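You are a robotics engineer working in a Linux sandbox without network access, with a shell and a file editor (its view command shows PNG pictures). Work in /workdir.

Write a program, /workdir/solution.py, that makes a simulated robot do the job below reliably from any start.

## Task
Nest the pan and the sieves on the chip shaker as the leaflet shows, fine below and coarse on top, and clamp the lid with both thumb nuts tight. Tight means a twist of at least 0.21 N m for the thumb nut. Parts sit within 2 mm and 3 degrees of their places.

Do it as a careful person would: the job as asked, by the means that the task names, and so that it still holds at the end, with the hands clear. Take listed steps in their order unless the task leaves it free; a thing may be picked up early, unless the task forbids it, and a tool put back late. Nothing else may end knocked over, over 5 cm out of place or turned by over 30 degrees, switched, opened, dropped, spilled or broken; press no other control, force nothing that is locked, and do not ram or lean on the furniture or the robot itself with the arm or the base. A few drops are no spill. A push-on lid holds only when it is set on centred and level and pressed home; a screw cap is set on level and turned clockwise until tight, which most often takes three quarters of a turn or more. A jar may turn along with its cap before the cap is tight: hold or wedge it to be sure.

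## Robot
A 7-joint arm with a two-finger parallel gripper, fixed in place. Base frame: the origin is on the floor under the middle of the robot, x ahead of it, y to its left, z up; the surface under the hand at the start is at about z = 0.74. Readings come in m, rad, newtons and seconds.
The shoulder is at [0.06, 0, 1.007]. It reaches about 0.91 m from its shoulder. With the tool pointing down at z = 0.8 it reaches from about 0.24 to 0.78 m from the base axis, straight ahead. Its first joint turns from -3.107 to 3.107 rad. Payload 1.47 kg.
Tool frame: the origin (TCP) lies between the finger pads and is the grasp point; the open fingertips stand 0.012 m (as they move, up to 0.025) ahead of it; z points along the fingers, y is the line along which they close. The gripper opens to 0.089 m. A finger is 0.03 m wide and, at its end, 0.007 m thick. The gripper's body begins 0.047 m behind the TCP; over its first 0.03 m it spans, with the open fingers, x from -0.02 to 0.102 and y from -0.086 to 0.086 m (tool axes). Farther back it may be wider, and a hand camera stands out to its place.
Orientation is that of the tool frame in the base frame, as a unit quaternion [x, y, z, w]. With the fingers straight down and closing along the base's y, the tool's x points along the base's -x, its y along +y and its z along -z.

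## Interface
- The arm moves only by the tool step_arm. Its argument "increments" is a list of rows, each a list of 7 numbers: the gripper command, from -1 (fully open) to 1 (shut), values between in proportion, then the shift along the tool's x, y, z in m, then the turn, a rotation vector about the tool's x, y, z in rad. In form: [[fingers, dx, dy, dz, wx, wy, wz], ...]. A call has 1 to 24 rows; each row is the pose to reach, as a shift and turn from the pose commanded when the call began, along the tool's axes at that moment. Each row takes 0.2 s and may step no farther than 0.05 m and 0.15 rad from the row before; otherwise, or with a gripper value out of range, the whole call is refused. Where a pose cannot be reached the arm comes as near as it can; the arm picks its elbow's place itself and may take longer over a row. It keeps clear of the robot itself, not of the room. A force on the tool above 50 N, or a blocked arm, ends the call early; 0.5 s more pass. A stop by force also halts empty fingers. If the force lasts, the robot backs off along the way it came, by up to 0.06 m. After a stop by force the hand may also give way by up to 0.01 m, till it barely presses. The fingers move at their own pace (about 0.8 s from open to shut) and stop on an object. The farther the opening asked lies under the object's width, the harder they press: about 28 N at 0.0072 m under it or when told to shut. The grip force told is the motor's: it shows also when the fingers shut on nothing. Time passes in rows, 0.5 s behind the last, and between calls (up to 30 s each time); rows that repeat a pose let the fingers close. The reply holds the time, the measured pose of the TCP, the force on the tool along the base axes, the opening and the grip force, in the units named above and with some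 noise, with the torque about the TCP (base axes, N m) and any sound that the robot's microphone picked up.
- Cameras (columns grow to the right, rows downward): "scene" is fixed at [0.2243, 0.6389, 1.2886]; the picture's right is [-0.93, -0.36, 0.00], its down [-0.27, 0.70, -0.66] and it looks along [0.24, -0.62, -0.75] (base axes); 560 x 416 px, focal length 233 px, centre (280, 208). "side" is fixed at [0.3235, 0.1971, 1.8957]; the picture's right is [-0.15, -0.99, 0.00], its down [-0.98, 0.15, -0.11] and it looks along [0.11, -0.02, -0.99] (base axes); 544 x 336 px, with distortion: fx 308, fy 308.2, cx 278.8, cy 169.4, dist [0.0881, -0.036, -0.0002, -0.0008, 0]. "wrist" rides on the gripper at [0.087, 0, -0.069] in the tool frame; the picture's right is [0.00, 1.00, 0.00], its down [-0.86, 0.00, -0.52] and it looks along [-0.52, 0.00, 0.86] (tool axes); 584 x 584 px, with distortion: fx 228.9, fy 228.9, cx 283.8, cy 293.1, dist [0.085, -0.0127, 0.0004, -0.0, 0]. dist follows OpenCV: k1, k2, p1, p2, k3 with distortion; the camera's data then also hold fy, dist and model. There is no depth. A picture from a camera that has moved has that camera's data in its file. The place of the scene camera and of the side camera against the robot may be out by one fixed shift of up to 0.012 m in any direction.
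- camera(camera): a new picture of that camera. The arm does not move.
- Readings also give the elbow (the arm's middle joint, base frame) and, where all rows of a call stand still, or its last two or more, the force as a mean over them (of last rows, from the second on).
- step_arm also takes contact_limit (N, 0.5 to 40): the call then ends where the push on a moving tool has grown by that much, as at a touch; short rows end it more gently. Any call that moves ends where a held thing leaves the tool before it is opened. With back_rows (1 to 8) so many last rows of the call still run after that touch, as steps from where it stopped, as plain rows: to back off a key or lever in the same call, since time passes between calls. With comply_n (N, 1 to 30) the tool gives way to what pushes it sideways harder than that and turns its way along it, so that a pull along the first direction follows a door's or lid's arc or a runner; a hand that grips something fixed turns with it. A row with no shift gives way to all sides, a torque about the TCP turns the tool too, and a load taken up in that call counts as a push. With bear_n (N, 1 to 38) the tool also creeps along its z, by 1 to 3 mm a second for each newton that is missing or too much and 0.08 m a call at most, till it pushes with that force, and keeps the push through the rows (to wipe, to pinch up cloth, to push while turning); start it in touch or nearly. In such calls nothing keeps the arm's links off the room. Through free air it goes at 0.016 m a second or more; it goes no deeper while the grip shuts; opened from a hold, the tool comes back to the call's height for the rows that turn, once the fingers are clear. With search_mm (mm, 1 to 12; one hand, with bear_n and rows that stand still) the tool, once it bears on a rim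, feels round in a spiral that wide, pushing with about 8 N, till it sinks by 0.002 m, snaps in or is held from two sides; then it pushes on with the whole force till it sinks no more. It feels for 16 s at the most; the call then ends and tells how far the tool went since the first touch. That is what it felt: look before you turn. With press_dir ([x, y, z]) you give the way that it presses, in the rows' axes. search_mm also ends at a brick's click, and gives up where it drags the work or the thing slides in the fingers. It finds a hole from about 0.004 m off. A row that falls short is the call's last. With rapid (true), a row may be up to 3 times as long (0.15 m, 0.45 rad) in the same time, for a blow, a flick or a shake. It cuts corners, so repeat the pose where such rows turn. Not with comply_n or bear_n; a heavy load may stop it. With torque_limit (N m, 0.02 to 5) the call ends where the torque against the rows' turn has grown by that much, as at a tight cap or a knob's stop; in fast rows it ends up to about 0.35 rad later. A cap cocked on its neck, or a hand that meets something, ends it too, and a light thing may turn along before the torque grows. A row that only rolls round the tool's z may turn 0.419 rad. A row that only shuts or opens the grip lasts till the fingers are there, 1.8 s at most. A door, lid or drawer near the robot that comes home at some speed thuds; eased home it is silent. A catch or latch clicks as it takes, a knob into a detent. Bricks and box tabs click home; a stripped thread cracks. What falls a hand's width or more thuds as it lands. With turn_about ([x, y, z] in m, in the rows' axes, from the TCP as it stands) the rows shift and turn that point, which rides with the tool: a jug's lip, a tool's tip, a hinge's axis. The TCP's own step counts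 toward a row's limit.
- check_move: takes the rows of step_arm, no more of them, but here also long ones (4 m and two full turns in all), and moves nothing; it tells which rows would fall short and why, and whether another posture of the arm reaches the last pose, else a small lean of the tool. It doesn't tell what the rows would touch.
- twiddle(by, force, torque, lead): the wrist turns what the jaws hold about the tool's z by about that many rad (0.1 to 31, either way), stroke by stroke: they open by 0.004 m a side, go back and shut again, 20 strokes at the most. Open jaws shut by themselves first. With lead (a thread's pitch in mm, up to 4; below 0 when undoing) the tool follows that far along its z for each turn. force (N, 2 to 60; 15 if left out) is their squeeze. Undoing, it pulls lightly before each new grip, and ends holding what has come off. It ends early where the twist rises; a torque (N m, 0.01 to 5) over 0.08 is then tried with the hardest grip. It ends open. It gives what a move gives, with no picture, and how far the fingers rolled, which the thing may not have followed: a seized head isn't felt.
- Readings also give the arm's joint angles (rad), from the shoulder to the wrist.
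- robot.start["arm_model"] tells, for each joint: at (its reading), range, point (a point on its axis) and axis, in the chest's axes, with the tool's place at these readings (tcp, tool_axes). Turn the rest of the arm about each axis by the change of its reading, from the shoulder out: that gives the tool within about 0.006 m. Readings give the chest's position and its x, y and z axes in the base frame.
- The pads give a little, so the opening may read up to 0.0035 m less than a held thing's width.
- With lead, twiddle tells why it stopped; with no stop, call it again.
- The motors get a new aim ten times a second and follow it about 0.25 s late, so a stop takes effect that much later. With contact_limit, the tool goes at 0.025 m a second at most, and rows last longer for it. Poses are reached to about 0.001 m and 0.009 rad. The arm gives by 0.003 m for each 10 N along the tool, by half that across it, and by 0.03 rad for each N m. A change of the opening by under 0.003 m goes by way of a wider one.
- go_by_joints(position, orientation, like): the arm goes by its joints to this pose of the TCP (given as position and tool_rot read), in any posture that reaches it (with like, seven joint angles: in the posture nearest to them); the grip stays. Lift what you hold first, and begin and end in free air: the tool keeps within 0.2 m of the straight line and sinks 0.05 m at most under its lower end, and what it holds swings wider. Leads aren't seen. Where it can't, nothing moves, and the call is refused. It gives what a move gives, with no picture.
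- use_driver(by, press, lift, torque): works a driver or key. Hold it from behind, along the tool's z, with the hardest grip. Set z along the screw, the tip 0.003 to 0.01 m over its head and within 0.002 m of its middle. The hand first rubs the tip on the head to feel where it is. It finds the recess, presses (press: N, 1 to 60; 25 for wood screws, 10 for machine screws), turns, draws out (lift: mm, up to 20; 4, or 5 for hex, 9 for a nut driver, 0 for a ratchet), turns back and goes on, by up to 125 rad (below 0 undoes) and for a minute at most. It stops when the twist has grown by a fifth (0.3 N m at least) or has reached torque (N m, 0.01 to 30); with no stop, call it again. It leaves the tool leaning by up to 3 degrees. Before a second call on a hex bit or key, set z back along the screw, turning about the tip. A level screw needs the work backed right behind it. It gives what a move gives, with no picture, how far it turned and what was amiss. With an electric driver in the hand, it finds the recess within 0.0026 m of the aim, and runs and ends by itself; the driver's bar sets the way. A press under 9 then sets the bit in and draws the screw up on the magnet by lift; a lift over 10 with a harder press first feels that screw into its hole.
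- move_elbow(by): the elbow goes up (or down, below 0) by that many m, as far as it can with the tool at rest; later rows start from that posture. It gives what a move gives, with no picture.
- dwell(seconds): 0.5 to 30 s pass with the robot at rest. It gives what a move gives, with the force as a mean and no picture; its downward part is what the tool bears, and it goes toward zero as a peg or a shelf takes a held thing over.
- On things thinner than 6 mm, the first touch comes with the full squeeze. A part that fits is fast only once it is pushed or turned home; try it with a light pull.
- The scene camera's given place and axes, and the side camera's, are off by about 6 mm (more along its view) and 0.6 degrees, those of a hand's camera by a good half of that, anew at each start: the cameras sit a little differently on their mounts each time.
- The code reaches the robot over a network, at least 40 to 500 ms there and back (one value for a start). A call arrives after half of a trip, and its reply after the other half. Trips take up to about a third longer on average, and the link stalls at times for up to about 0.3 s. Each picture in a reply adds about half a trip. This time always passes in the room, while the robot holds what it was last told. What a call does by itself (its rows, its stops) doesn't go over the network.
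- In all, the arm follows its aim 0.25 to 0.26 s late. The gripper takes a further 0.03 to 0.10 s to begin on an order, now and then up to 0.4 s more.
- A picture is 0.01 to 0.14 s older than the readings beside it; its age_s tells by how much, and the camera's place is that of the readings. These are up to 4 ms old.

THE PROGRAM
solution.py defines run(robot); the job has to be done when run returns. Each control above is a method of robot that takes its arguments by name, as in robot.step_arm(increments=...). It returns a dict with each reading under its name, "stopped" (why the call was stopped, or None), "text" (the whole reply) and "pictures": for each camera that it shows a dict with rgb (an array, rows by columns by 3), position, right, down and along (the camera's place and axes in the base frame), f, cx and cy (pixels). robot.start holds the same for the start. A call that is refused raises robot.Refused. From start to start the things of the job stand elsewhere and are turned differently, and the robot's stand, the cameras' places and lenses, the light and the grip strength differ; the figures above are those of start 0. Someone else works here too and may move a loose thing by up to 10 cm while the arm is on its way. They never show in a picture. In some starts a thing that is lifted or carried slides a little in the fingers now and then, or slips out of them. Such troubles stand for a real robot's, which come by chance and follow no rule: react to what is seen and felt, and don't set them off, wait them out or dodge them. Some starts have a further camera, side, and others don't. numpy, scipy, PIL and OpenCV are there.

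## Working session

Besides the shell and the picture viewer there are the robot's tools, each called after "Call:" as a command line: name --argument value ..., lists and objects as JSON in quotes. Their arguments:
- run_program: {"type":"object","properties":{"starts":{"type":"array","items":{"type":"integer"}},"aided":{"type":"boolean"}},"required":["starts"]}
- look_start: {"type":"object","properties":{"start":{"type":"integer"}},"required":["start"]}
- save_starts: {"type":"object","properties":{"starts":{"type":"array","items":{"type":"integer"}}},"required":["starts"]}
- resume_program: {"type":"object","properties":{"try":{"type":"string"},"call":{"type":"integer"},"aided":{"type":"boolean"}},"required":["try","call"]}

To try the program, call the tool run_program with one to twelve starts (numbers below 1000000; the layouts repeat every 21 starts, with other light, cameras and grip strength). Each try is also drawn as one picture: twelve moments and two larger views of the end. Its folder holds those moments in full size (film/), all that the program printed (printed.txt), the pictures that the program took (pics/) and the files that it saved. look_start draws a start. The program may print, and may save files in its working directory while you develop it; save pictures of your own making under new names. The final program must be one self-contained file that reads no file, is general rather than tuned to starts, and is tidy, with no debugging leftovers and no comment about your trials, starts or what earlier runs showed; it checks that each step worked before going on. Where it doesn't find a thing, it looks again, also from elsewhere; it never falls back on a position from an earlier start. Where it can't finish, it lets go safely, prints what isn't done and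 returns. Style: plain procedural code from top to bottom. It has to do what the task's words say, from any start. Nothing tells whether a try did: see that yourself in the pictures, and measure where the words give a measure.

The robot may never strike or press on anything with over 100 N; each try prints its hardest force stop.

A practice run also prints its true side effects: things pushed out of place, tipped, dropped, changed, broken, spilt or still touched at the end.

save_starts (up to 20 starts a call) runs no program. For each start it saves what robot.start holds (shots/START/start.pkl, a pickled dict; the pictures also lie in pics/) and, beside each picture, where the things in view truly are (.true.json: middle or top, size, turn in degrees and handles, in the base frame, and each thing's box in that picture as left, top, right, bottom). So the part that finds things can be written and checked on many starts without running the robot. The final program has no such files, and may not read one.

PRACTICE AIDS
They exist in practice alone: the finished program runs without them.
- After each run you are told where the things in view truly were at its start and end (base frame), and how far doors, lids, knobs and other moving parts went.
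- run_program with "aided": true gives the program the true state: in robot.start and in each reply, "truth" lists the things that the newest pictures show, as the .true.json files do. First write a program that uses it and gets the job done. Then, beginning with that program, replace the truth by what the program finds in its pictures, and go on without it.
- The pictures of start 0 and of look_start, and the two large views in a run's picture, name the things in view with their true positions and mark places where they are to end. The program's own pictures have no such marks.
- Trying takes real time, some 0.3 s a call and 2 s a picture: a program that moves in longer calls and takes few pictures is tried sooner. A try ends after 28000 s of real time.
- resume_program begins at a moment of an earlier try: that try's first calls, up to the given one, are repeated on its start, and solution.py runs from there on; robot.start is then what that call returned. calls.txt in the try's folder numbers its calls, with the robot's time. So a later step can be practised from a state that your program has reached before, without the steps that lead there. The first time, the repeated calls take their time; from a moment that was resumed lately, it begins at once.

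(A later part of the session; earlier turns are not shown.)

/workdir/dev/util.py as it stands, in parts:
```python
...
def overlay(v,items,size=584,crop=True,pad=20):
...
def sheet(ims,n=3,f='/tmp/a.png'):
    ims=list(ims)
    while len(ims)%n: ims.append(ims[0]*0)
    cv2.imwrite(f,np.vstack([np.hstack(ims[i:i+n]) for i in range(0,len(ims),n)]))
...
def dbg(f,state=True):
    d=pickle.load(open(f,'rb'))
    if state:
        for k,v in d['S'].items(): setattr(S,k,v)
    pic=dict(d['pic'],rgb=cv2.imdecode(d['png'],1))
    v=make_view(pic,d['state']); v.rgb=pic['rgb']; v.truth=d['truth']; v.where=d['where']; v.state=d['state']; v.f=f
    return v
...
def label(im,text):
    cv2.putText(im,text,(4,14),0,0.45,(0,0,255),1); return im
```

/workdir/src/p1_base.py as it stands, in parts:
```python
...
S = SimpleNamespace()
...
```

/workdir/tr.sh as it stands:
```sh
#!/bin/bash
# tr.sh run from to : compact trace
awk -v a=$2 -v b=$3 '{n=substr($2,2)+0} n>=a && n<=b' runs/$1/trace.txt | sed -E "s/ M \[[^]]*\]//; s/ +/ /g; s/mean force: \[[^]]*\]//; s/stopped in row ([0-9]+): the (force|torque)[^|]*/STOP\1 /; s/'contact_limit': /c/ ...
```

```bash
cd /workdir; cat src/p5_setup.py; cat dev/debug.py; cat dev/util.py
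```

```text
# ---------------------------------------------------------------- the job

def set_up(robot):
    """Take the arm's and the wrist camera's data from the start."""
    start = robot.start
    model, picture = start['arm_model'], start['pictures']['wrist']
    # The last reading, and the opening and the pose last commanded.
    S.robot, S.reading, S.gap = robot, start, start['finger_gap']
    S.aim = hand()
    # The arm's joints.
    chest = frame(start['chest position'])
    S.at, S.limits, S.axes = (np.array(model[key], float) for key in ('at', 'range', 'axis'))
    S.axes /= np.linalg.norm(S.axes, axis=1, keepdims=True)
    S.points = place(chest, np.array(model['point']))
    S.tool_at = chest @ frame(model['tcp'], Rotation.from_matrix(np.transpose(model['tool_axes'])).as_matrix())
    S.shoulder = S.points[1]
    S.arm_length = np.linalg.norm(np.diff(S.points[[1, 3, 5]], axis=0), axis=1).sum()
    # The wrist camera's pose on the hand.
    S.mount = inverse(hand()) @ frame(picture['position'], camera_axes(picture))
    S.told_axes = S.mount[:3, :3].copy()
    # The table's height, the shaker's pose, the height of the stack, the lid's pose on the shaker, the nuts on it.
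    S.table, S.shaker, S.stack, S.lid, S.nuts = TABLE_Z, None, 0, None, []
    # The parts still to be fitted, where they are, where they first stood, and whether a nut may have fallen over.
    S.left, S.loose, S.on_table, S.fallen = list(PARTS), [], [], False
    # The part in the fingers and its pose in the tool frame.
    S.held, S.load = None, None


def persist(kind, action, argument):
    """Do the action, again if the part is missed or slips; gives its result."""
    for _ in range(12):
        try:
            return action(argument)
        except Lost:
            S.fallen |= kind == 'nut'
            get_clear(kind)
    raise Failed(f'the {kind} could not be brought to its place')


def barred_nuts():
    """The poses of the nuts that the finished stack would bar the way to."""
    S.stack, S.lid = STACK_H, frame(STACK_H * Z)
    barred = [pose for kind, pose in S.loose if kind == 'nut' and not plan(kind, pose, goal_of(FIRST_NUT))]
    S.stack, S.lid = 0, None
    return barred


def bring_closer(nut):
    fetch('nut', free_spot(), nut)
    set_aside(free_spot())


def fit_part(index):
    fetch(PARTS[index], goal_of(index), goal_of(index))
    return start_nut(index) if PARTS[index] == 'nut' else stack(index)


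def check_work():
    """With the hand clear, see that the lid lies level on the stack and that both nuts are down on it."""
    views = shaker_views()
    lid, score = best_fit(views, 'lid', (S.shaker @ S.lid)[None], FREE)
    if score < THERE or not close_to(lid, goal_of(LID), 0.003, np.pi) or tilt_of(lid) > 0.05:
        raise Failed('the lid does not sit right')
    for nut in S.nuts:
        if abs((see_nut(views, nut) - nut)[2, 3]) > 0.003:
            raise Failed('a nut is not down on the lid')


def give_up():
    """Put down what the hand holds: on a free spot or, if that cannot be, on whatever is below."""
    for put_down in (lambda: set_aside(free_spot()), lambda: lift(-CARRY - 0.1, 0.005, contact_limit=3)):
        try:
            if S.held:
                put_down()
        except (Failed, Lost, S.robot.Refused):
            continue
    S.held = None
    set_gap(max(S.gap, 0.048))


def do_job():
    lift(max(0, S.table + 0.36 - hand()[2, 3]), 0.03)
    take_stock()
    for nut in barred_nuts():
        persist('nut', bring_closer, nut)
    for index, kind in enumerate(PARTS):
        pose = persist(kind, fit_part, index)
        S.left.remove(kind)
        if kind in BOWLS:
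            S.stack = goal_of(index)[2, 3] - S.table + BOWL_H
        elif kind == 'lid':
            S.lid = inverse(S.shaker) @ upright((*pose[:2, 3], S.table + STACK_H), yaw_of(pose))
        else:
            S.nuts.append(run_down(pose))
    clamp()
    check_work()


def run(robot):
    set_up(robot)
    try:
        do_job()
        print('Done: the stack is nested and both nuts are tight.')
    except (Failed, robot.Refused) as reason:
        undone = [f'fitting the {kind}' for kind in S.left] + ['clamping the lid']
        print(f"Stopped: {reason}. Not done: {', '.join(undone)}.")
        give_up()
        rise()


# ======== practice-only tracing (not part of the final program)
import pickle as _pickle, time as _time, traceback as _tb, sys as _sys
np.set_printoptions(precision=4, suppress=True, linewidth=200)
_D = SimpleNamespace(seat={}, n=0, depth=0, calls=0, truth=None, out=open('trace.txt', 'w', buffering=1))
def _log(*a):
    print(f"{S.reading['t']:6.1f} #{_D.calls:<4d}" + ' ' * _D.depth, *a, file=_D.out)
def _fmt(v):
    if isinstance(v, np.ndarray) and v.shape == (4, 4):
        return f"<{v[0,3]:.4f} {v[1,3]:.4f} {v[2,3]:.4f} y{np.degrees(yaw_of(v if v[2,2]>0 else v@DOWN)):.1f} t{np.degrees(tilt_of(v)):.1f}{'' if v[2,2]>0 else ' v'}>"
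    if isinstance(v, SimpleNamespace):
        return f"way({_fmt(v.final)} c{v.clear:.3f})" if hasattr(v, 'final') else f'view{getattr(v,"n","")}'
    if isinstance(v, (list, tuple)): return '[' + ', '.join(map(_fmt, v)) + ']'
    if isinstance(v, np.ndarray): return str(v) if v.size < 8 else f'arr{v.shape}'
    if isinstance(v, (float, np.floating)): return f'{v:.4f}'
    return str(v)[:60]
def _trace(name, args=True, enter=True):
    if name not in globals(): return
    f = globals()[name]
    def g(*a, **k):
        if enter: _log('>', name, _fmt(a) if args else '')
        _D.depth += 1
        try: r = f(*a, **k)
        except BaseException as e:
            _D.depth -= 1; _log('!', name, repr(e)); raise
        _D.depth -= 1
        if r is not None or not enter: _log('<', name, '' if enter or not args else _fmt(a), '=', _fmt(r))
        return r
    globals()[name] = g
_command = command
def command(name, aim, **k):
    try: return _command(name, aim, **k)
    finally:
        _D.calls += 1
        r = S.reading
        if r['gripper_force'] > 5: _D.grip = r['gripper_force']
        extra = [l for l in r['text'].split('\n') if l.split(':')[0] not in ('t','position','tool_rot','ft_force','ft_torque','finger_gap','gripper_force','joint angles','elbow','chest position','chest axes',"joints allow a turn about the tool's z of",'stopped','truth') and not l.startswith('stopped')]
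        _log(name[:4], len(k.get('increments', [])), {a: b for a, b in k.items() if a in ('contact_limit','torque_limit','search_mm','bear_n')} or '', _fmt(hand()), 'e', np.round((hand()-aim)[:3,3]*1000,1).tolist(), 'F', r['ft_force'], 'M', r['ft_torque'], 'g', r['finger_gap'], (r['stopped'] or '')[:50], ' | '.join(extra)[:250])
def snapshot():
    r = S.robot.camera(camera='wrist'); _D.calls += 1
    pic = r['pictures']['wrist']
    state = {k: v for k, v in S.reading.items() if k not in ('pictures', 'truth')}
    jpg = cv2.imencode('.png', pic['rgb'])[1]
    _pickle.dump(dict(pic={k: v for k, v in pic.items() if k != 'rgb'}, png=jpg, state=state, truth=r.get('truth'),
                      S={k: v for k, v in vars(S).items() if k not in ('robot', 'reading')}, where=[f.name for f in _tb.extract_stack() if f.name not in ('g',)][-6:]), open(f'v{_D.n:03d}.pkl', 'wb'))
    view = make_view(pic, S.reading); view.n = _D.n; _D.n += 1
    tr = ''
    if r.get('truth'):
        old = _D.truth or {}
        for t in r['truth']:
            key = (t['name'], tuple(t['centre']), t['tilt'])
            if key not in old: tr += f" {t['name']}{t['centre']}y{t['yaw']}t{t['tilt']}"
            old[key] = 1
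        _D.truth = old
    _log('look', view.n, tr)
    return view
for _n in ('survey','take_stock','locate','grasp','insert','bring','stack','set_down','fetch','start_nut','run_down','tighten','stroke','bring_closer','set_aside','fit_part','get_clear'): _trace(_n)
for _n in ('way_inward','best_fit','note_parts','choose_grip','calibrate','see_nut','turning_grip','see_on_stack','shaker_stays'): _trace(_n, args=_n in ('choose_grip',), enter=False)
_find = find
def find(*a, **k):
    global best_fit
    keep, best_fit = best_fit, _best_fit_plain
    try: return _find(*a, **k)
    finally: best_fit = keep
_calibrate = calibrate
def calibrate(*a):
    global best_fit
    keep, best_fit = best_fit, _best_fit_plain
    try: return _calibrate(*a)
    finally:
        best_fit = keep; _log('mount', S.mount[:3, 3], 'table', S.table)
_see_load = see_load
def see_load(*a):
    r = _see_load(*a); _log('load', S.load[:3, 3], 'axis', S.load[:3,2], r); return r
_run = run
def run(robot):
    try: _run(robot)
    except Exception:
        print(_tb.format_exc()[-900:])
    print('end t', S.reading['t'], 'views', _D.n, 'cpu', round(_time.process_time()))
_trace('clamp'); _trace('plan', enter=False)
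_tighten = tighten
def tighten(nut):
    r = _tighten(nut)
    if _D.truth is not None:
        T = [t for t in S.robot.camera(camera='wrist')['truth'] if t['name'] == 'thumb nut']; _D.calls += 1
        T.sort(key=lambda t: np.linalg.norm(np.array(t['centre'][:2]) - goal_of(5)[:2, 3]))
        _log('TRUE', [t['yaw'] for t in T], r, _D.grip)
    return r
_start_nut = start_nut
def start_nut(index):
    r = _start_nut(index)
    if _D.truth is not None:
        T = [t for t in S.robot.camera(camera='wrist')['truth'] if t['name'] == 'thumb nut']; _D.calls += 1
        T.sort(key=lambda t: np.linalg.norm(np.array(t['centre'][:2]) - r[:2, 3]))
        _D.seat[index - 5] = round(T[0]['yaw'] + (S.table + ROD_H - LEAD_IN - r[2, 3]) / PITCH * 360); _log('SEATYAW', index, _D.seat[index - 5], T[0]['centre'])
    return r
import pickle, json, glob, time, sys
src=''.join(open(f'/workdir/src/{f}').read() for f in sorted(__import__('os').listdir('/workdir/src')) if f.endswith('.py'))
exec(compile(src,'src','exec'))
np.set_printoptions(precision=4,suppress=True,linewidth=170)
def tool(r): return frame(r['position'],Rotation.from_quat(r['tool_rot']).as_matrix())
def setup(start):
    st=pickle.load(open(f'/workdir/shots/{start}/start.pkl','rb'))
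    set_up(SimpleNamespace(start=st))
    return st
def truth(start):
    T={}
    for f in glob.glob(f'/workdir/shots/{start}/pics/*.true.json'):
        for t in json.load(open(f))['things']: T[(t['name'],tuple(t['centre']))]=t
    return list(T.values())
def loadview(f):
    r=pickle.load(open(f,'rb')); pic=r['pictures']['wrist']
    if 'state' in r: st=r['state']
    else:
        R=camera_axes(pic)@S.told_axes.T
        st=dict(position=pic['position']-np.array([-1.82,-1.06,0.05])*1e-3-R@[0.0867,0,-0.0692],finger_gap=0.089)
    v=make_view(pic,st); v.rgb=pic['rgb']; return v
def overlay(v,items,size=584,crop=True,pad=20):
    px=[]
    for kind,pose in items:
        p,n,seen=trace(v,edges_in(v,kind,pose),pose); px.append(p[seen] if seen.any() else p)
    px=np.vstack(px) if px else np.zeros((0,2))
    if crop:
        c=(px.min(0)+px.max(0))/2; h=(px.max(0)-px.min(0)).max()/2+pad; lo=c-h; s=size/(2*h)
    else: lo=np.zeros(2); s=size/584
    M=np.array([[s,0,-lo[0]*s],[0,s,-lo[1]*s]])
    im=cv2.warpAffine(v.rgb[...,::-1].copy(),M,(size,size),flags=cv2.INTER_CUBIC)
    m=cv2.warpAffine(v.open,M,(size,size),flags=cv2.INTER_NEAREST)
    cv2.drawContours(im,cv2.findContours(m,cv2.RETR_LIST,cv2.CHAIN_APPROX_SIMPLE)[0],-1,(255,0,255),1)
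    for q in (px-lo)*s: cv2.circle(im,(int(q[0]*16),int(q[1]*16)),16 if crop else 8,(0,255,255),-1,cv2.LINE_AA,4)
    return im
def sheet(ims,n=3,f='/tmp/a.png'):
    ims=list(ims)
    while len(ims)%n: ims.append(ims[0]*0)
    cv2.imwrite(f,np.vstack([np.hstack(ims[i:i+n]) for i in range(0,len(ims),n)]))
NAMES={'chip shaker':'shaker','catch pan':'pan','clamp lid':'lid','thumb nut':'nut'}
def dbg(f,state=True):
    d=pickle.load(open(f,'rb'))
    if state:
        for k,v in d['S'].items(): setattr(S,k,v)
    pic=dict(d['pic'],rgb=cv2.imdecode(d['png'],1))
    v=make_view(pic,d['state']); v.rgb=pic['rgb']; v.truth=d['truth']; v.where=d['where']; v.state=d['state']; v.f=f
    return v
def tpose(t):
    c=t['centre']; return upright((c[0],c[1],c[2]-t['size'][2]/2+(S.table-0.74)),np.radians(t['yaw']))
def label(im,text):
    cv2.putText(im,text,(4,14),0,0.45,(0,0,255),1); return im
```

```bash
cd /workdir; ls runs | tail -15; ls runs/032_start81 | head -80 | tr '\n' ' '; ./tr.sh 032_start81 195 245 200
```

```text
030_start69
030_start70
030_start71
032_start72
032_start73
032_start74
032_start75
032_start76
032_start77
032_start78
032_start79
032_start80
032_start81
032_start82
032_start83
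calls.txt film film.png pics printed.txt solution.py trace.txt v000.pkl v001.pkl v002.pkl v003.pkl v004.pkl v005.pkl v006.pkl v007.pkl v008.pkl v009.pkl v010.pkl v011.pkl v012.pkl v013.pkl v014.pkl v015.pkl v016.pkl v017.pkl v018.pkl v019.pkl v020.pkl v021.pkl v022.pkl v023.pkl v024.pkl v025.pkl v026.pkl v027.pkl v028.pkl v029.pkl v030.pkl v031.pkl v032.pkl v033.pkl v034.pkl v035.pkl v036.pkl v037.pkl v038.pkl v039.pkl v040.pkl v041.pkl v042.pkl v043.pkl v044.pkl v045.pkl v046.pkl v047.pkl v048.pkl v049.pkl v050.pkl v051.pkl v052.pkl v053.pkl v054.pkl v055.pkl v056.pkl v057.pkl v058.pkl v059.pkl v060.pkl v061.pkl v062.pkl v063.pkl v064.pkl v065.pkl v066.pkl v067.pkl v068.pkl v069.pkl v070.pkl v071.pkl v072.pkl  333.0 #195 step 2 <.5418 -.2148 .9639 y54.7 t0.1 v> e [-0.3, -0.1, 0.2] F [-1.9, 0.7, 0.3] g .0288 
 335.8 #196 step 11 {t.21049929341432097} <.5422 -.2138 .9635 y-96.8 t0.1 v> e [0.1, 0.9, -0.2] F [-1.5, 2.1, -0.3] g .0288 
 335.8 #196 < stroke = [<.5421 -.2147 .9344 y-96.5 t0.0>, False]
 337.1 #197 step 2 <.5432 -.2158 .9650 y-96.8 t0.0 v> e [1.1, -1.1, 1.3] F [0.8, 0.8, -0.6] g .0446 
 337.1 #197 < run_down = <.5421 -.2147 .9344 y-96.5 t0.0>
 337.1 #197 > fit_part [6]
 337.1 #197 > fetch [nut, <.3989 -.2298 .9418 y6.0 t0.0>, <.3989 -.2298 .9418 y6.0 t0.0>]
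 337.1 #197 > locate [nut, <.3989 -.2298 .9418 y6.0 t0.0>, <.3989 -.2298 .9418 y6.0 t0.0>]
 337.1 #197 < choose_grip [nut, <.6213 -.3226 .7383 y-4.3 t0.0>, <.3989 -.2298 .9418 y6.0 t0.0>] = way(<.6213 -.3226 .7671 y-34.3 t0.0 v> c0.023)
 337.1 #197 < plan [nut, <.6213 -.3226 .7383 y-4.3 t0.0>, <.3989 -.2298 .9418 y6.0 t0.0>] = way(<.6213 -.3226 .7671 y-34.3 t0.0 v> c0.023)
 338.6 #198 step 4 <.5438 -.2145 1.0296 y-96.8 t0.0 v> e [0.7, 1.4, 1.3] F [-0.4, 0.0, -0.8] g .0446 
 340.8 #199 go_b 0 <.6216 -.3229 1.0281 y-34.3 t0.2 v> e [0.3, -0.3, -0.2] F [0.3, -0.5, -0.6] g .0446 
 340.8 #200 look 42 
 340.8 #200 < note_parts = [[nut, <.6215 -.3229 .7383 y-2.7 t0.0>]]
 340.8 #200 < locate = <.6215 -.3229 .7383 y-2.7 t0.0>
 340.8 #200 < choose_grip [nut, <.6215 -.3229 .7383 y-2.7 t0.0>, <.3989 -.2298 .9418 y6.0 t0.0>] = way(<.6215 -.3229 .7671 y-32.7 t0.0 v> c0.023)
 340.8 #200 < plan [nut, <.6215 -.3229 .7383 y-2.7 t0.0>, <.3989 -.2298 .9418 y6.0 t0.0>] = way(<.6215 -.3229 .7671 y-32.7 t0.0 v> c0.023)
 340.8 #200 > grasp [nut, <.6215 -.3229 .7383 y-2.7 t0.0>, way(<.6215 -.3229 .7671 y-32.7 t0.0 v> c0.023)]
 342.4 #201 step 2 <.6216 -.3225 1.0281 y-34.4 t0.1 v> e [0.3, 0.1, -0.2] F [0.1, 1.2, 0.5] g .0484 
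 344.6 #202 step 8 <.6213 -.3227 .8205 y-32.8 t0.2 v> e [-0.2, 0.2, -1.6] F [0.9, -0.9, -0.5] g .0484 
 344.6 #203 look 43 
 344.6 #203 < best_fit = [<.6208 -.3225 .7383 y-3.8 t0.0>, .8030]
 345.9 #204 step 2 <.6216 -.3227 .8015 y-33.8 t0.1 v> e [0.8, -0.2, -0.6] F [-0.2, -0.6, -0.2] g .0484 
 348.3 #205 step 9 {c4} <.6207 -.3220 .7673 y-33.8 t0.1 v> e [-0.1, 0.5, 0.2] F [0.5, -0.2, 0.1] g .0484 
 349.9 #206 step 2 <.6207 -.3221 .7675 y-33.8 t0.1 v> e [-0.1, 0.4, 0.4] F [-0.5, -0.7, -0.8] g .0001 
 349.9 #206 ! grasp Lost()
 349.9 #206 ! fetch Lost()
 349.9 #206 ! fit_part Lost()
 349.9 #206 > get_clear [nut]
 351.5 #207 step 2 <.6207 -.3220 .7675 y-33.8 t0.1 v> e [-0.1, 0.5, 0.4] F [-0.1, -0.4, -0.8] g .0478 
 354.1 #208 step 10 <.6202 -.3229 1.0293 y-33.8 t0.2 v> e [-0.6, -0.4, 1.0] F [0.5, 0.8, 0.4] g .0478 
 354.1 #208 > fit_part [6]
 354.1 #208 > fetch [nut, <.3989 -.2298 .9418 y6.0 t0.0>, <.3989 -.2298 .9418 y6.0 t0.0>]
 354.1 #208 > locate [nut, <.3989 -.2298 .9418 y6.0 t0.0>, <.3989 -.2298 .9418 y6.0 t0.0>]
 354.1 #208 < choose_grip [nut, <.6215 -.3229 .7383 y-2.7 t0.0>, <.3989 -.2298 .9418 y6.0 t0.0>] = way(<.6215 -.3229 .7671 y-32.7 t0.0 v> c0.023)
 354.1 #208 < plan [nut, <.6215 -.3229 .7383 y-2.7 t0.0>, <.3989 -.2298 .9418 y6.0 t0.0>] = way(<.6215 -.3229 .7671 y-32.7 t0.0 v> c0.023)
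 354.1 #209 look 44 
 354.1 #209 < note_parts = [[nut, <.6029 -.2297 .7543 y-178.2 t0.0 v>]]
 354.1 #209 < choose_grip [nut, <.6029 -.2297 .7383 y1.8 t0.0>, <.3989 -.2298 .9418 y6.0 t0.0>] = way(<.6047 -.2290 .7704 y-158.2 t17.2 v> c0.005)
 354.1 #209 < plan [nut, <.6029 -.2297 .7383 y1.8 t0.0>, <.3989 -.2298 .9418 y6.0 t0.0>] = way(<.6047 -.2290 .7704 y-158.2 t17.2 v> c0.005)
 360.6 #210 go_b 0 <.6046 -.2294 1.0286 y-158.3 t17.0 v> e [-0.1, -0.4, 0.3] F [0.2, 0.3, 0.6] g .0478 
 360.6 #211 look 45 
 360.6 #211 < note_parts = [[nut, <.6054 -.2316 .7543 y172.9 t0.0 v>]]
 363.5 #212 step 8 <.6032 -.2280 .8414 y-158.3 t17.0 v> e [-1.5, 1.0, 1.0] F [0.5, 0.1, -0.1] g .0478 
 363.5 #213 look 46 
 363.5 #213 < note_parts = [[nut, <.6044 -.2314 .7383 y-7.0 t0.0>]]
 363.5 #213 < locate = <.6044 -.2314 .7383 y-7.0 t0.0>
 363.5 #213 < choose_grip [nut, <.6044 -.2314 .7383 y-7.0 t0.0>, <.3989 -.2298 .9418 y6.0 t0.0>] = way(<.6055 -.2309 .7696 y-157.0 t11.5 v> c0.004)
 363.5 #213 < plan [nut, <.6044 -.2314 .7383 y-7.0 t0.0>, <.3989 -.2298 .9418 y6.0 t0.0>] = way(<.6055 -.2309 .7696 y-157.0 t11.5 v> c0.004)
 363.5 #213 > grasp [nut, <.6044 -.2314 .7383 y-7.0 t0.0>, way(<.6055 -.2309 .7696 y-157.0 t11.5 v> c0.004)]
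 368.1 #214 step 8 <.6047 -.2295 1.0280 y-158.3 t16.9 v> e [1.6, -1.5, -0.3] F [-0.7, -0.3, -0.4] g .0478 
 369.1 #215 go_b 0 <.6060 -.2304 1.0282 y-157.2 t11.8 v> e [0.5, 0.5, -0.1] F [0.7, 0.5, -0.1] g .0478 
 371.3 #216 step 8 <.6053 -.2310 .8240 y-157.2 t11.5 v> e [-0.2, -0.1, -0.6] F [-0.1, 0.0, 0.2] g .0478 
 371.3 #217 look 47 
 371.3 #217 < best_fit = [<.6044 -.2316 .7383 y-25.6 t0.0>, .7617]
 372.9 #218 step 4 <.6061 -.2310 .8049 y-175.4 t11.9 v> e [0.5, 0.5, 0.3] F [1.5, -0.2, -0.3] g .0478 
 374.5 #219 step 9 {c4} <.6064 -.2316 .7907 y-175.4 t11.9 v> e [0.8, -0.1, 21.1] F [3.1, -0.7, -0.4] g .0478 STOP5 
 374.5 #219 ! grasp Lost()
 374.5 #219 ! fetch Lost()
 374.5 #219 ! fit_part Lost()
 374.5 #219 > get_clear [nut]
 376.9 #220 step 9 <.6042 -.2315 1.0301 y-175.5 t11.5 v> e [-1.7, -0.0, 1.8] F [-0.2, 0.3, -0.5] g .0478 
 376.9 #220 > fit_part [6]
 376.9 #220 > fetch [nut, <.3989 -.2298 .9418 y6.0 t0.0>, <.3989 -.2298 .9418 y6.0 t0.0>]
 376.9 #220 > locate [nut, <.3989 -.2298 .9418 y6.0 t0.0>, <.3989 -.2298 .9418 y6.0 t0.0>]
 376.9 #220 < choose_grip [nut, <.6044 -.2314 .7383 y-7.0 t0.0>, <.3989 -.2298 .9418 y6.0 t0.0>] = way(<.6055 -.2309 .7696 y-157.0 t11.5 v> c0.004)
 376.9 #220 < plan [nut, <.6044 -.2314 .7383 y-7.0 t0.0>, <.3989 -.2298 .9418 y6.0 t0.0>] = way(<.6055 -.2309 .7696 y-157.0 t11.5 v> c0.004)
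 379.8 #221 go_b 0 <.6055 -.2307 1.0287 y-157.0 t11.5 v> e [-0.0, 0.2, 0.4] F [-1.3, 0.4, 0.2] g .0478 
 379.8 #222 look 48 
 379.8 #222 < note_parts = [[nut, <.6052 -.2317 .7383 y13.8 t0.0>]]
 382.7 #223 step 8 <.6049 -.2316 .8390 y-157.2 t11.5 v> e [-0.6, -0.7, -0.6] F [0.7, 0.0, 0.1] g .0478 
 382.7 #224 look 49 
 382.7 #224 < note_parts = [[nut, <.6049 -.2316 .7383 y2.3 t0.0>]]
 382.7 #224 < locate = <.6049 -.2316 .7383 y2.3 t0.0>
 382.7 #224 < choose_grip [nut, <.6049 -.2316 .7383 y2.3 t0.0>, <.3989 -.2298 .9418 y6.0 t0.0>] = way(<.6060 -.2311 .7696 y-157.7 t11.5 v> c0.004)
 382.7 #224 < plan [nut, <.6049 -.2316 .7383 y2.3 t0.0>, <.3989 -.2298 .9418 y6.0 t0.0>] = way(<.6060 -.2311 .7696 y-157.7 t11.5 v> c0.004)
 382.7 #224 > grasp [nut, <.6049 -.2316 .7383 y2.3 t0.0>, way(<.6060 -.2311 .7696 y-157.7 t11.5 v> c0.004)]
 387.4 #225 step 8 <.6048 -.2319 1.0294 y-157.2 t11.4 v> e [-0.7, -1.0, 1.1] F [-0.5, -0.7, 0.1] g .0478 
 389.6 #226 step 8 <.6062 -.2311 .8228 y-157.7 t11.7 v> e [0.2, 0.0, -1.8] F [0.3, 0.5, -0.1] g .0478 
 389.6 #227 look 50 
 389.6 #227 < best_fit = [<.6045 -.2315 .7383 y2.8 t0.0>, .7565]
 390.8 #228 step 2 <.6051 -.2309 .8052 y-157.2 t11.6 v> e [-0.5, 0.1, 0.6] F [0.0, 0.7, 0.2] g .0478 
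 393.2 #229 step 9 {c4} <.6044 -.2307 .7689 y-157.2 t11.6 v> e [-1.2, 0.3, -0.7] F [0.1, 0.2, -0.4] g .0478 
 394.6 #230 step 2 <.6044 -.2309 .7695 y-157.2 t11.6 v> e [-1.2, 0.1, -0.1] F [-0.1, -0.1, -1.5] g .0295 
 396.2 #231 step 5 <.6055 -.2295 .8243 y-157.2 t11.6 v> e [-0.1, 1.5, -0.3] F [-0.2, -0.5, -1.2] g .0295 
 396.2 #232 look 51 
 396.2 #232 < best_fit = [<.6055 -.2292 .7935 y-149.7 t0.5>, .7839]
 396.2 #232 load [-0.006 0. .0306] axis [ .1987 0. -.9801] True
 398.6 #233 step 8 <.6067 -.2311 1.0291 y-157.6 t11.5 v> e [0.7, 0.0, 0.8] F [-0.5, -0.3, -1.1] g .0295 
 398.6 #233 > start_nut [6]
 398.6 #233 > bring [6]
 404.5 #234 go_b 0 <.3989 -.2300 1.0277 y74.9 t11.6 v> e [0.0, -0.0, -0.6] F [-0.7, -0.3, -1.3] g .0293 
 404.5 #235 look 52 
 404.5 #235 < best_fit = [<.3991 -.2309 .9952 y77.3 t2.1>, .8488]
 404.5 #235 load [-0.006 0. .0306] axis [ .1987 0. -.9801] True
 404.5 #235 < best_fit = [<.4664 -.2153 .7383 y5.3 t0.0>, .2645]
 410.0 #236 go_b 0 <.4702 -.2224 1.0487 y-137.1 t0.1 v> e [-0.3, -0.2, 0.4] F [-0.8, -0.6, -0.3] g .0293 
 410.0 #237 look 53 
 410.0 #237 < best_fit = [<.4741 -.2184 1.0188 y-134.6 t8.1>, .7202]
 410.0 #237 load [-0.006 0. .0306] axis [ .1987 0. -.9801] True
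 413.3 #238 go_b 0 <.4707 -.2222 1.0480 y-28.6 t0.2 v> e [0.2, 0.0, -0.3] F [0.9, 0.1, -0.2] g .0293 
 413.3 #239 look 54 
 413.3 #239 < best_fit = [<.4649 -.2194 1.0175 y-26.8 t8.9>, .8122]
 413.3 #239 load [-0.006 0. .0306] axis [ .1987 0. -.9801] True
 416.5 #240 go_b 0 <.4707 -.2222 1.0479 y80.3 t0.3 v> e [0.2, 0.0, -0.4] F [-0.2, -0.4, -1.2] g .0293 
 416.5 #241 look 55 
 416.5 #241 < best_fit = [<.4698 -.2294 1.0166 y82.4 t9.7>, .8468]
 416.5 #241 load [-0.006 0. .0306] axis [ .1987 0. -.9801] True
 416.5 #241 < best_fit = [<.4709 -.2130 .7383 y7.6 t0.0>, .3035]
 416.5 #241 > survey [[shaker]]
 419.8 #242 go_b 0 <.3304 -.4203 1.1180 y-57.6 t20.1 v> e [0.3, 0.3, -0.3] F [0.4, 0.8, 0.4] g 0.0 heard: thud
 419.8 #242 ! survey Lost()
 419.8 #242 ! shaker_stays Lost()
 419.8 #242 ! bring Lost()
 419.8 #242 ! start_nut Lost()
 419.8 #242 ! fit_part Lost()
 419.8 #242 > get_clear [nut]
 421.2 #243 step 2 <.3304 -.4204 1.1182 y-57.6 t20.0 v> e [0.3, 0.2, -0.1] F [0.5, -0.7, -0.5] g 0.048 
 421.2 #243 > fit_part [6]
 421.2 #243 > fetch [nut, <.3989 -.2298 .9418 y6.0 t0.0>, <.3989 -.2298 .9418 y6.0 t0.0>]
 421.2 #243 > locate [nut, <.3989 -.2298 .9418 y6.0 t0.0>, <.3989 -.2298 .9418 y6.0 t0.0>]
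 421.2 #243 < choose_grip [nut, <.3330 -.4243 .7383 y0.0 t0.0>, <.3989 -.2298 .9418 y6.0 t0.0>] = way(<.3330 -.4243 .7671 y-60.0 t0.0 v> c0.023)
 421.2 #243 < plan [nut, <.3330 -.4243 .7383 y0.0 t0.0>, <.3989 -.2298 .9418 y6.0 t0.0>] = way(<.3330 -.4243 .7671 y-60.0 t0.0 v> c0.023)
 422.5 #244 go_b 0 <.3336 -.4242 1.0278 y-59.7 t0.1 v> e [0.6, 0.1, -0.5] F [0.2, -0.2, -0.9] g 0.048 
 422.5 #245 look 56 
 422.5 #245 < note_parts = [[nut, <.3045 -.4262 .7383 y4.7 t0.0>]]
 422.5 #245 < choose_grip [nut, <.3045 -.4262 .7383 y4.7 t0.0>, <.3989 -.2298 .9418 y6.0 t0.0>] = way(<.3045 -.4262 .7671 y-55.3 t0.0 v> c0.023)
 422.5 #245 < plan [nut, <.3045 -.4262 .7383 y4.7 t0.0>, <.3989 -.2298 .9418 y6.0 t0.0>] = way(<.3045 -.4262 .7671 y-55.3 t0.0 v> c0.023)
```

```bash
cd /workdir; cat src/p2_vision.py
```

```text
# ---------------------------------------------------------------- pictures

def camera_axes(picture):
    return Rotation.from_matrix(np.column_stack([picture['right'], picture['down'], picture['along']])).as_matrix()


def slopes_of(image):
    """Squared colour gradients as two channels, with the doubled angle, so that an edge's sign does not count."""
    dx, dy = (cv2.Sobel(image, -1, *order) / 8 for order in ((1, 0), (0, 1)))
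    return np.dstack([(dx * dx - dy * dy).sum(2), (2 * dx * dy).sum(2)])


def make_view(picture, reading):
    """A wrist picture with the hand's pose, its edge strengths and where the hand hides the room."""
    rgb = picture['rgb'].astype(np.float32)
    view = SimpleNamespace(
        hand=frame(reading['position'], camera_axes(picture) @ S.told_axes.T),
        focal=np.array([picture['f'], picture.get('fy', picture['f'])]),
        centre=np.array([picture['cx'], picture['cy']]) - 0.5,
        dist=np.array(picture.get('dist', np.zeros(5))),
        colour=cv2.GaussianBlur(rgb, (0, 0), 0.6) + 4,
        image=cv2.GaussianBlur(16 * np.sqrt(rgb + 4), (0, 0), 0.6),
        gap=reading['finger_gap'], rings={})
    view.slopes = slopes_of(view.image)
    view.open = np.zeros(rgb.shape[:2], np.uint8)
    view.open[4:-4, 4:-4] = 1
    for box in hand_boxes(reading['finger_gap'])[:7]:
        pixels = project(view, place(view.hand, corners(box)))
        cv2.fillConvexPoly(view.open, cv2.convexHull(pixels.round().astype(np.int32)), 0)
    view.open[int(project(view, place(view.hand, np.array([[0.027, 0, -0.047]])))[0, 1]):] = 0
    return view


def hide_load(view):
    """Mark where the held part hides the room."""
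    points = 1.04 * hull_points(S.held)
    for piece in (points[np.linalg.norm(points[:, :2], axis=1) < 0.056], points[np.abs(points[:, 1]) < 0.016]):
        pixels = project(view, place(view.hand @ S.load, piece))
        cv2.fillConvexPoly(view.open, cv2.convexHull(pixels.round().astype(np.int32)), 0)


def project(view, points):
    """The pixels at which points of the room show."""
    camera = view.hand @ S.mount
    local = (points - camera[:3, 3]) @ camera[:3, :3]
    x, y = (np.clip(local[..., i] / np.maximum(local[..., 2], 1e-3), -2, 2) for i in (0, 1))
    k1, k2, p1, p2, k3 = view.dist
    r2 = x * x + y * y
    scale = 1 + r2 * (k1 + r2 * (k2 + r2 * k3))
    return view.centre + view.focal * np.stack([x * scale + 2 * p1 * x * y + p2 * (r2 + 2 * x * x),
                                                y * scale + 2 * p2 * x * y + p1 * (r2 + 2 * y * y)], -1)


def sample(image, pixels, method=cv2.INTER_LINEAR):
    pixels = np.atleast_3d(pixels if pixels.ndim > 2 else pixels[None]).astype(np.float32)
    return cv2.remap(image, pixels[..., 0], pixels[..., 1], method)


def edges_in(view, kind, pose):
    return outline(kind, (inverse(pose) @ view.hand @ S.mount)[:3, 3])


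def trace(view, edges, poses):
    """Pixels, normals in the picture and visibility of a thing's edges at one or many poses."""
    points = place(poses, edges[:, :3])
    pixels = project(view, points)
    along = project(view, place(poses, edges[:, :3] + 1e-4 * edges[:, 3:])) - pixels
    normals = along[..., ::-1] * (1, -1) / (np.linalg.norm(along, axis=-1, keepdims=True) + 1e-12)
    seen = sample(view.open, pixels, cv2.INTER_NEAREST).reshape(pixels.shape[:-1]) > 0
    if view.gap > 0.02:
        seen |= (np.abs(place(inverse(view.hand), points) - 0.015 * Z) < (0.025, view.gap / 2 + 0.001, 0.025)).all(-1)
    return pixels, normals, seen


def evidence(views, kind, poses, blur=0.0):
    """For each pose, from 0 to 1: how much of the thing's outline the pictures show there."""
    total, count = 0, 0
    for view in views:
        edges = edges_in(view, kind, poses[len(poses) // 2])
        slopes = cv2.GaussianBlur(view.slopes, (0, 0), blur) if blur else view.slopes
        pixels, normals, seen = trace(view, edges[::2] if blur else edges, poses)
        slope, (nx, ny) = sample(slopes, pixels), np.moveaxis(normals, -1, 0)
        strength = np.sqrt(np.maximum(slope[..., 0] * (nx * nx - ny * ny) + slope[..., 1] * 2 * nx * ny, 0))
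        total = total + (seen * strength / (strength + 6)).sum(1)
        count = count + seen.sum(1)
    return total / np.maximum(count, 0.4 * seen.shape[1])


def match_edges(view, kind, pose, reach):
    """The picture's edges within reach pixels of the outline: model points, pixels, normals."""
    edges = edges_in(view, kind, pose)
    pixels, normals, seen = trace(view, edges, pose)
    steps = np.arange(-reach - 1, reach + 1.01, 0.25)
    across = pixels[:, None] + steps[:, None] * normals[:, None]
    sideways = normals[:, None, ::-1] * (1, -1)
    profile = sum(sample(view.image, across + k * sideways, cv2.INTER_CUBIC) for k in (-1, 0, 1)) / 3
    slope = np.linalg.norm(profile[:, 4:] - profile[:, :-4], axis=2)
    before, middle, after, steps = slope[:, :-2], slope[:, 1:-1], slope[:, 2:], steps[3:-3]
    merit = (middle > before) * (middle >= after) * np.sqrt(middle) * np.exp(-0.5 * (steps / (0.6 * reach)) ** 2)
    best = np.arange(len(edges)), merit.argmax(1)
    bend = np.minimum(before[best] - 2 * middle[best] + after[best], -1e-6)
    offset = steps[best[1]] + 0.125 * (before[best] - after[best]) / bend
    good = seen & (merit[best] > 0) & (middle[best] > 3)
    return edges[good, :3], (pixels + offset[:, None] * normals)[good], normals[good]


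def linearise(view, pose, matches):
    """Misfit of the matches in pixels, and its rates for a nudge of the thing and of the camera."""
    points, pixels, normals = matches
    world, camera = place(pose, points), view.hand @ S.mount
    here = project(view, world)
    shifts = np.array([project(view, world + 1e-5 * axis) - here for axis in (X, Y, Z)]) / 1e-5
    pull = (shifts * normals).sum(2).T
    on_thing, on_camera = pull @ pose[:3, :3], -pull @ camera[:3, :3]
    return (((here - pixels) * normals).sum(1), np.hstack([on_thing, np.cross(points, on_thing)]),
            np.hstack([on_camera, np.cross(place(inverse(camera), world), on_camera)]))


def solve(misfit, rates, slack, scale):
    """The change that best removes the misfit, with little heed to outliers; slack is its likely size."""
    rates, change = rates * slack, np.zeros(len(slack))
    for width in scale * np.geomspace(6, 1, 10):
        weighted = rates.T / (1 + ((misfit + rates @ change) / width) ** 2)
        change = -np.linalg.solve(weighted @ rates + 0.1 * np.eye(len(slack)), weighted @ misfit)
    return change * slack


# How freely a fit may shift and turn a thing along its own axes.
FREE = np.array([0.005, 0.005, 0.005, 0.1, 0.1, 0.1])


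def refine(views, kind, pose, slack):
    """Fit the pose to the edges, to a fraction of a pixel."""
    for reach in (3, 2, 1.5, 1.5):
        misfits, rates, _ = zip(*(linearise(view, pose, match_edges(view, kind, pose, reach)) for view in views))
        pose = nudged(pose, solve(np.concatenate(misfits), np.vstack(rates), slack, reach / 5))
    return pose


def best_fit(views, kind, guesses, slack, tries=5):
    """Refine the most likely of the guessed poses; gives the best pose and its evidence."""
    rough = np.concatenate([evidence(views, kind, guesses[i:i + 2000], 1.2) for i in range(0, len(guesses), 2000)])
    fits = np.array([refine(views, kind, guesses[i], slack) for i in np.argsort(-rough)[:tries]])
    scores = [evidence(views, kind, fit[None])[0] for fit in fits]
    return fits[np.argmax(scores)], max(scores)


def spread(pose, *ranges):
    """The pose nudged by all combinations of the values given for x, y, z and the three turns."""
    changes = np.array(list(itertools.product(*ranges)), float)
    poses = np.tile(np.eye(4), (len(changes), 1, 1))
    poses[:, :3, :3], poses[:, :3, 3] = Rotation.from_rotvec(changes[:, 3:]).as_matrix(), changes[:, :3]
    return pose @ poses


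def span(reach, step):
    return np.arange(-round(reach / step), round(reach / step) + 1) * step


# ---------------------------------------------------------------- finding things

# The evidence that counts as seen, and the less that will do for a thing right where it is expected.
SEEN, THERE = 0.48, 0.37

# Red and blue, each over green, of the bowls' walls.
HUES = ((1.06, 0.95), (0.80, 0.77), (0.85, 1.33), (1.9, 0.89))


def rings(view, radius, height, count):
    """Places on the table over which the picture shows a level ring of this radius at this height."""
    cell = 0.002 if radius < 0.02 else 0.003
    camera = (view.hand @ S.mount)[:3, 3]
    offsets = span(min(0.7, 2.0 * (camera[2] - S.table)), cell)
    level = np.full((len(offsets), len(offsets)), S.table + height)
    grid = np.dstack([*np.meshgrid(camera[0] + offsets, camera[1] + offsets), level])
    pixels = project(view, grid)
    slopes = slopes_of(sample(view.image, pixels))
    slopes *= (sample(view.open, pixels, cv2.INTER_NEAREST) / (np.linalg.norm(slopes, axis=2) + 40))[..., None]
    xs, ys = np.meshgrid(*[span(radius + 4 * cell, cell)] * 2)
    ring = np.exp(-0.5 * ((np.hypot(xs, ys) - radius) / cell) ** 2)
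    response = sum(cv2.filter2D(slopes[..., i], -1, ring * wave(2 * np.arctan2(ys, xs)) / ring.sum())
                   for i, wave in enumerate((np.cos, np.sin)))
    peaks = (response == cv2.dilate(response, np.ones((9, 9)))) & (response > 0.17)
    peaks &= np.linalg.norm(grid[..., :2] - S.shoulder[:2], axis=2) > 0.15
    return [upright(spot - height * Z) for spot in grid[peaks][np.argsort(-response[peaks])[:count]]]


def showing(views, kind, pose):
    """The views that have most of the thing in them, nearest first."""
    views = [v for v in views if trace(v, edges_in(v, kind, pose), pose)[2].mean() > 0.55]
    return sorted(views, key=lambda v: np.linalg.norm((v.hand @ S.mount - pose)[:3, 3]))


def fit_near(views, kind, pose, reach, yaws=(0,)):
    """The best pose at the same height within reach of this one, and its evidence."""
    offsets, up = span(reach, 0.002 if kind == 'nut' else 0.003), np.abs(np.round(Z @ pose[:3, :3]))
    guesses = spread(frame(pose[:3, 3]), offsets, offsets, [0], [0], [0], yaws) @ frame(axes=pose[:3, :3])
    return best_fit(views, kind, guesses, FREE * np.concatenate([1 - up, up]), tries=3)


def colours_on(view, pose, radius, height):
    """The colours along a level circle on the thing's axis, where it is not hidden by the hand."""
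    pixels = project(view, place(pose, circle(radius, height, 36)[:, :3]))
    colours = sample(view.colour, pixels)[sample(view.open, pixels, cv2.INTER_NEAREST) > 0]
    return colours if len(colours) else np.ones((1, 3))


def colour_share(view, kind, pose):
    """How much of the thing, if it is at this pose, has the right colour in the picture."""
    if kind == 'nut':
        red, green, blue = np.vstack([colours_on(view, pose, 0.0095, NUT_H), colours_on(view, pose, 0.012, 0.011)]).T
        return np.mean((blue < 0.8 * green) & (red > 0.95 * green))
    if kind == 'lid':
        knob, plate = np.median(colours_on(view, pose, 0.006, KNOB_H), axis=0), colours_on(view, pose, 0.04, LID_H)
        return np.mean((knob.sum() < 0.85 * plate.sum(1)) & (np.ptp(np.log(plate), axis=1) < 0.25))
    if kind == 'shaker' and S.lid is not None:
        return colour_share(view, 'lid', pose @ S.lid)
    if kind == 'shaker':
        red, green, blue = colours_on(view, pose, 0.064, BASE_H).T
        return np.mean((np.abs(red / green - 0.94) < 0.14) & (np.abs(blue / green - 1) < 0.17))
    wall = colours_on(view, pose, BOWL_R - BOWL_WALL / 2, BOWL_H - 0.007)
    hues = np.linalg.norm(np.log(wall[:, None, ::2] / wall[:, None, 1:2] / np.array(HUES)), axis=2).argmin(1)
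    dark = wall.sum(1) < 0.8 * np.median(view.colour[::8, ::8].sum(2))
    return np.mean((hues == BOWLS.index(kind)) & (dark | (kind != 'pan')))


def sighting(view, kind, spot):
    """The pose of a thing of this kind at about this spot and its evidence, if the picture shows one."""
    yaws = {'nut': span(0.17, 0.17), 'lid': span(np.pi / 2, 0.05), 'shaker': span(np.pi / 2, 0.05)}.get(kind, [0])
    if colour_share(view, kind, spot) > 0.4 and showing([view], kind, spot):
        pose, score = fit_near([view], kind, spot, 0.003, yaws)
        if score > {'nut': 0.68, 'shaker': 0.52}.get(kind, 0.61) and colour_share(view, kind, pose) > 0.6:
            return score, pose
    return None


def ledges(point):
    """The heights over the table at which a nut can come to rest at this place."""
    x, y, _ = place(inverse(S.shaker), point[None])[0]
    return [height for height, there in (
        (0, abs(x) > BASE_L or abs(y) > BASE_W),
        (BASE_H, abs(x) < BASE_L and abs(y) < BASE_W and np.hypot(x, y) > RING_OUT),
        (STACK_H + LID_H, S.lid is not None and np.hypot(x, y) < LID_R),
        (ROD_H - LEAD_IN, np.hypot(x + (ROD_X if S.nuts else -ROD_X), y) < 0.008)) if there]


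def overlap(view, pose, blob):
    """From 0 to 1: how well a nut at this pose covers the blob of pixels."""
    shape = np.zeros(blob.shape, np.uint8)
    for radius, low, high in ((NUT_R, BOSS_H, NUT_H), (BOSS_R, 0, BOSS_H)):
        pixels = project(view, place(pose, np.vstack([circle(radius, z, 12)[:, :3] for z in (low, high)])))
        cv2.fillConvexPoly(shape, cv2.convexHull((16 * pixels).astype(np.int32)), 1, shift=4)
    return (shape & blob).sum() / (shape | blob).sum()


def brass_blobs(view):
    """The patches of brass colour in the picture: for each its filled shape and the ray through its middle."""
    yellow = np.clip(100 * np.log(view.colour[..., 1] / view.colour[..., 2]) + 100, 0, 255).astype(np.uint8)
    brass = (cv2.subtract(yellow, cv2.medianBlur(yellow, 151)) > 35) * view.open
    for contour in cv2.findContours(brass, cv2.RETR_EXTERNAL, cv2.CHAIN_APPROX_NONE)[0]:
        if cv2.contourArea(contour) > 25:
            blob = cv2.drawContours(np.zeros_like(brass), [contour], -1, 1, -1)
            middle = (np.argwhere(blob).mean(0)[::-1] - view.centre) / view.focal
            ray = cv2.undistortPoints(middle[None, None], np.eye(3), view.dist)[0, 0]
            yield blob, (view.hand @ S.mount)[:3, :3] @ (*ray, 1)


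def fallen_nuts(view):
    """Sightings of nuts that may lie any way up, on the table or on the shaker."""
    camera, found = (view.hand @ S.mount)[:3, 3], []
    for blob, ray in brass_blobs(view):
        guesses = []
        for height in (0, BASE_H, STACK_H + LID_H, ROD_H - LEAD_IN):
            spot = camera + ray * (S.table + height + 0.012 - camera[2]) / ray[2] - 0.012 * Z
            if ray[2] < -0.4 and height in ledges(spot):
                guesses += [upright(spot), lying(upright(spot), 2)]
                guesses += [lying(upright(spot, FLAT * k), 1) for k in range(12)]
        fits = [fit_near([view], 'nut', guess, 0.003, span(0.17, 0.17))
                for guess in guesses if overlap(view, guess, blob) > 0.45]
        flipped = any(tipped(pose) == 2 and evidence([view], 'boss', pose[None])[0] > 0.5 for pose, _ in fits)
        fits = [((score + overlap(view, pose, blob)) / 2, pose)
                for pose, score in fits if tipped(pose) != (0 if flipped else 2)]
        found += sorted(fits, key=lambda fit: fit[0])[-1:]
    return [fit for fit in found if fit[0] > 0.56]


def find(views, kind):
    """The poses of the things of a kind that stand on the table in these views, surest first."""
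    ring = {'nut': (NUT_R, NUT_H), 'lid': (LID_R, LID_H),
            'shaker': (BOWL_R, max(S.stack, RING_H))}.get(kind, (BOWL_R - BOWL_WALL / 2, BOWL_H))
    found = []
    for view in views:
        if kind == 'nut' and S.fallen:
            found += fallen_nuts(view)
            continue
        if ring not in view.rings:
            view.rings[ring] = rings(view, *ring, 12)
        found += filter(None, (sighting(view, kind, spot) for spot in view.rings[ring]
                               if kind == 'shaker' or S.shaker is None or apart(spot, S.shaker) > 0.075))
    votes = [sum(more - SEEN for more, other in found if apart(pose, other) < 0.02) + score / 100
             for score, pose in found]
    poses = []
    for index in np.argsort(votes)[::-1]:
        if all(apart(found[index][1], other) > (0.025 if kind == 'nut' else 0.09) for other in poses):
            poses.append(found[index][1])
    return poses


def calibrate(views, things):
    """Fit the camera's mount, the table's height and the things' poses to all views together."""
    poses = [pose for _, pose in things]
    slack = np.concatenate([[0.005] * 6, [0.005], np.tile([0.005, 0.005, 0.1], len(poses))])
    for first in (True, False, False, False):
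        misfits, rates = [], []
        for index, ((kind, _), pose) in enumerate(zip(things, poses)):
            for view in showing(views, kind, pose):
                local, score = fit_near([view], kind, pose, 0.012) if first else (pose, 1)
                if score > SEEN:
                    misfit, by_thing, by_camera = linearise(view, pose, match_edges(view, kind, local, 1.5))
                    rows = np.zeros((len(misfit), len(slack)))
                    rows[:, :6], rows[:, 6] = by_camera, by_thing[:, 2]
                    rows[:, 7 + 3 * index:10 + 3 * index] = by_thing[:, [0, 1, 5]]
                    misfits.append(misfit)
                    rates.append(rows)
        change = solve(np.concatenate(misfits), np.vstack(rates), slack, 1.0 if first else 0.3)
        S.mount, S.table = nudged(S.mount, change[:6]), S.table + change[6]
        poses = [nudged(pose, (x, y, change[6], 0, 0, yaw))
                 for pose, (x, y, yaw) in zip(poses, change[7:].reshape(-1, 3))]
    return poses
```

```bash
cd /workdir; cat > t41.py <<'E'
exec(open('dev/util.py').read())
ims=[]
for n in (42,44,45,46,47,48,49,50,51,52,53,54):
    v=dbg(f'runs/032_start81/v{n:03d}.pkl')
    im=overlay(v,[('shaker',S.shaker)],size=400,crop=False)
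    ims.append(label(im,str(n)))
sheet(ims,4)
E
python3 t41.py
```

```text
(no output)
```

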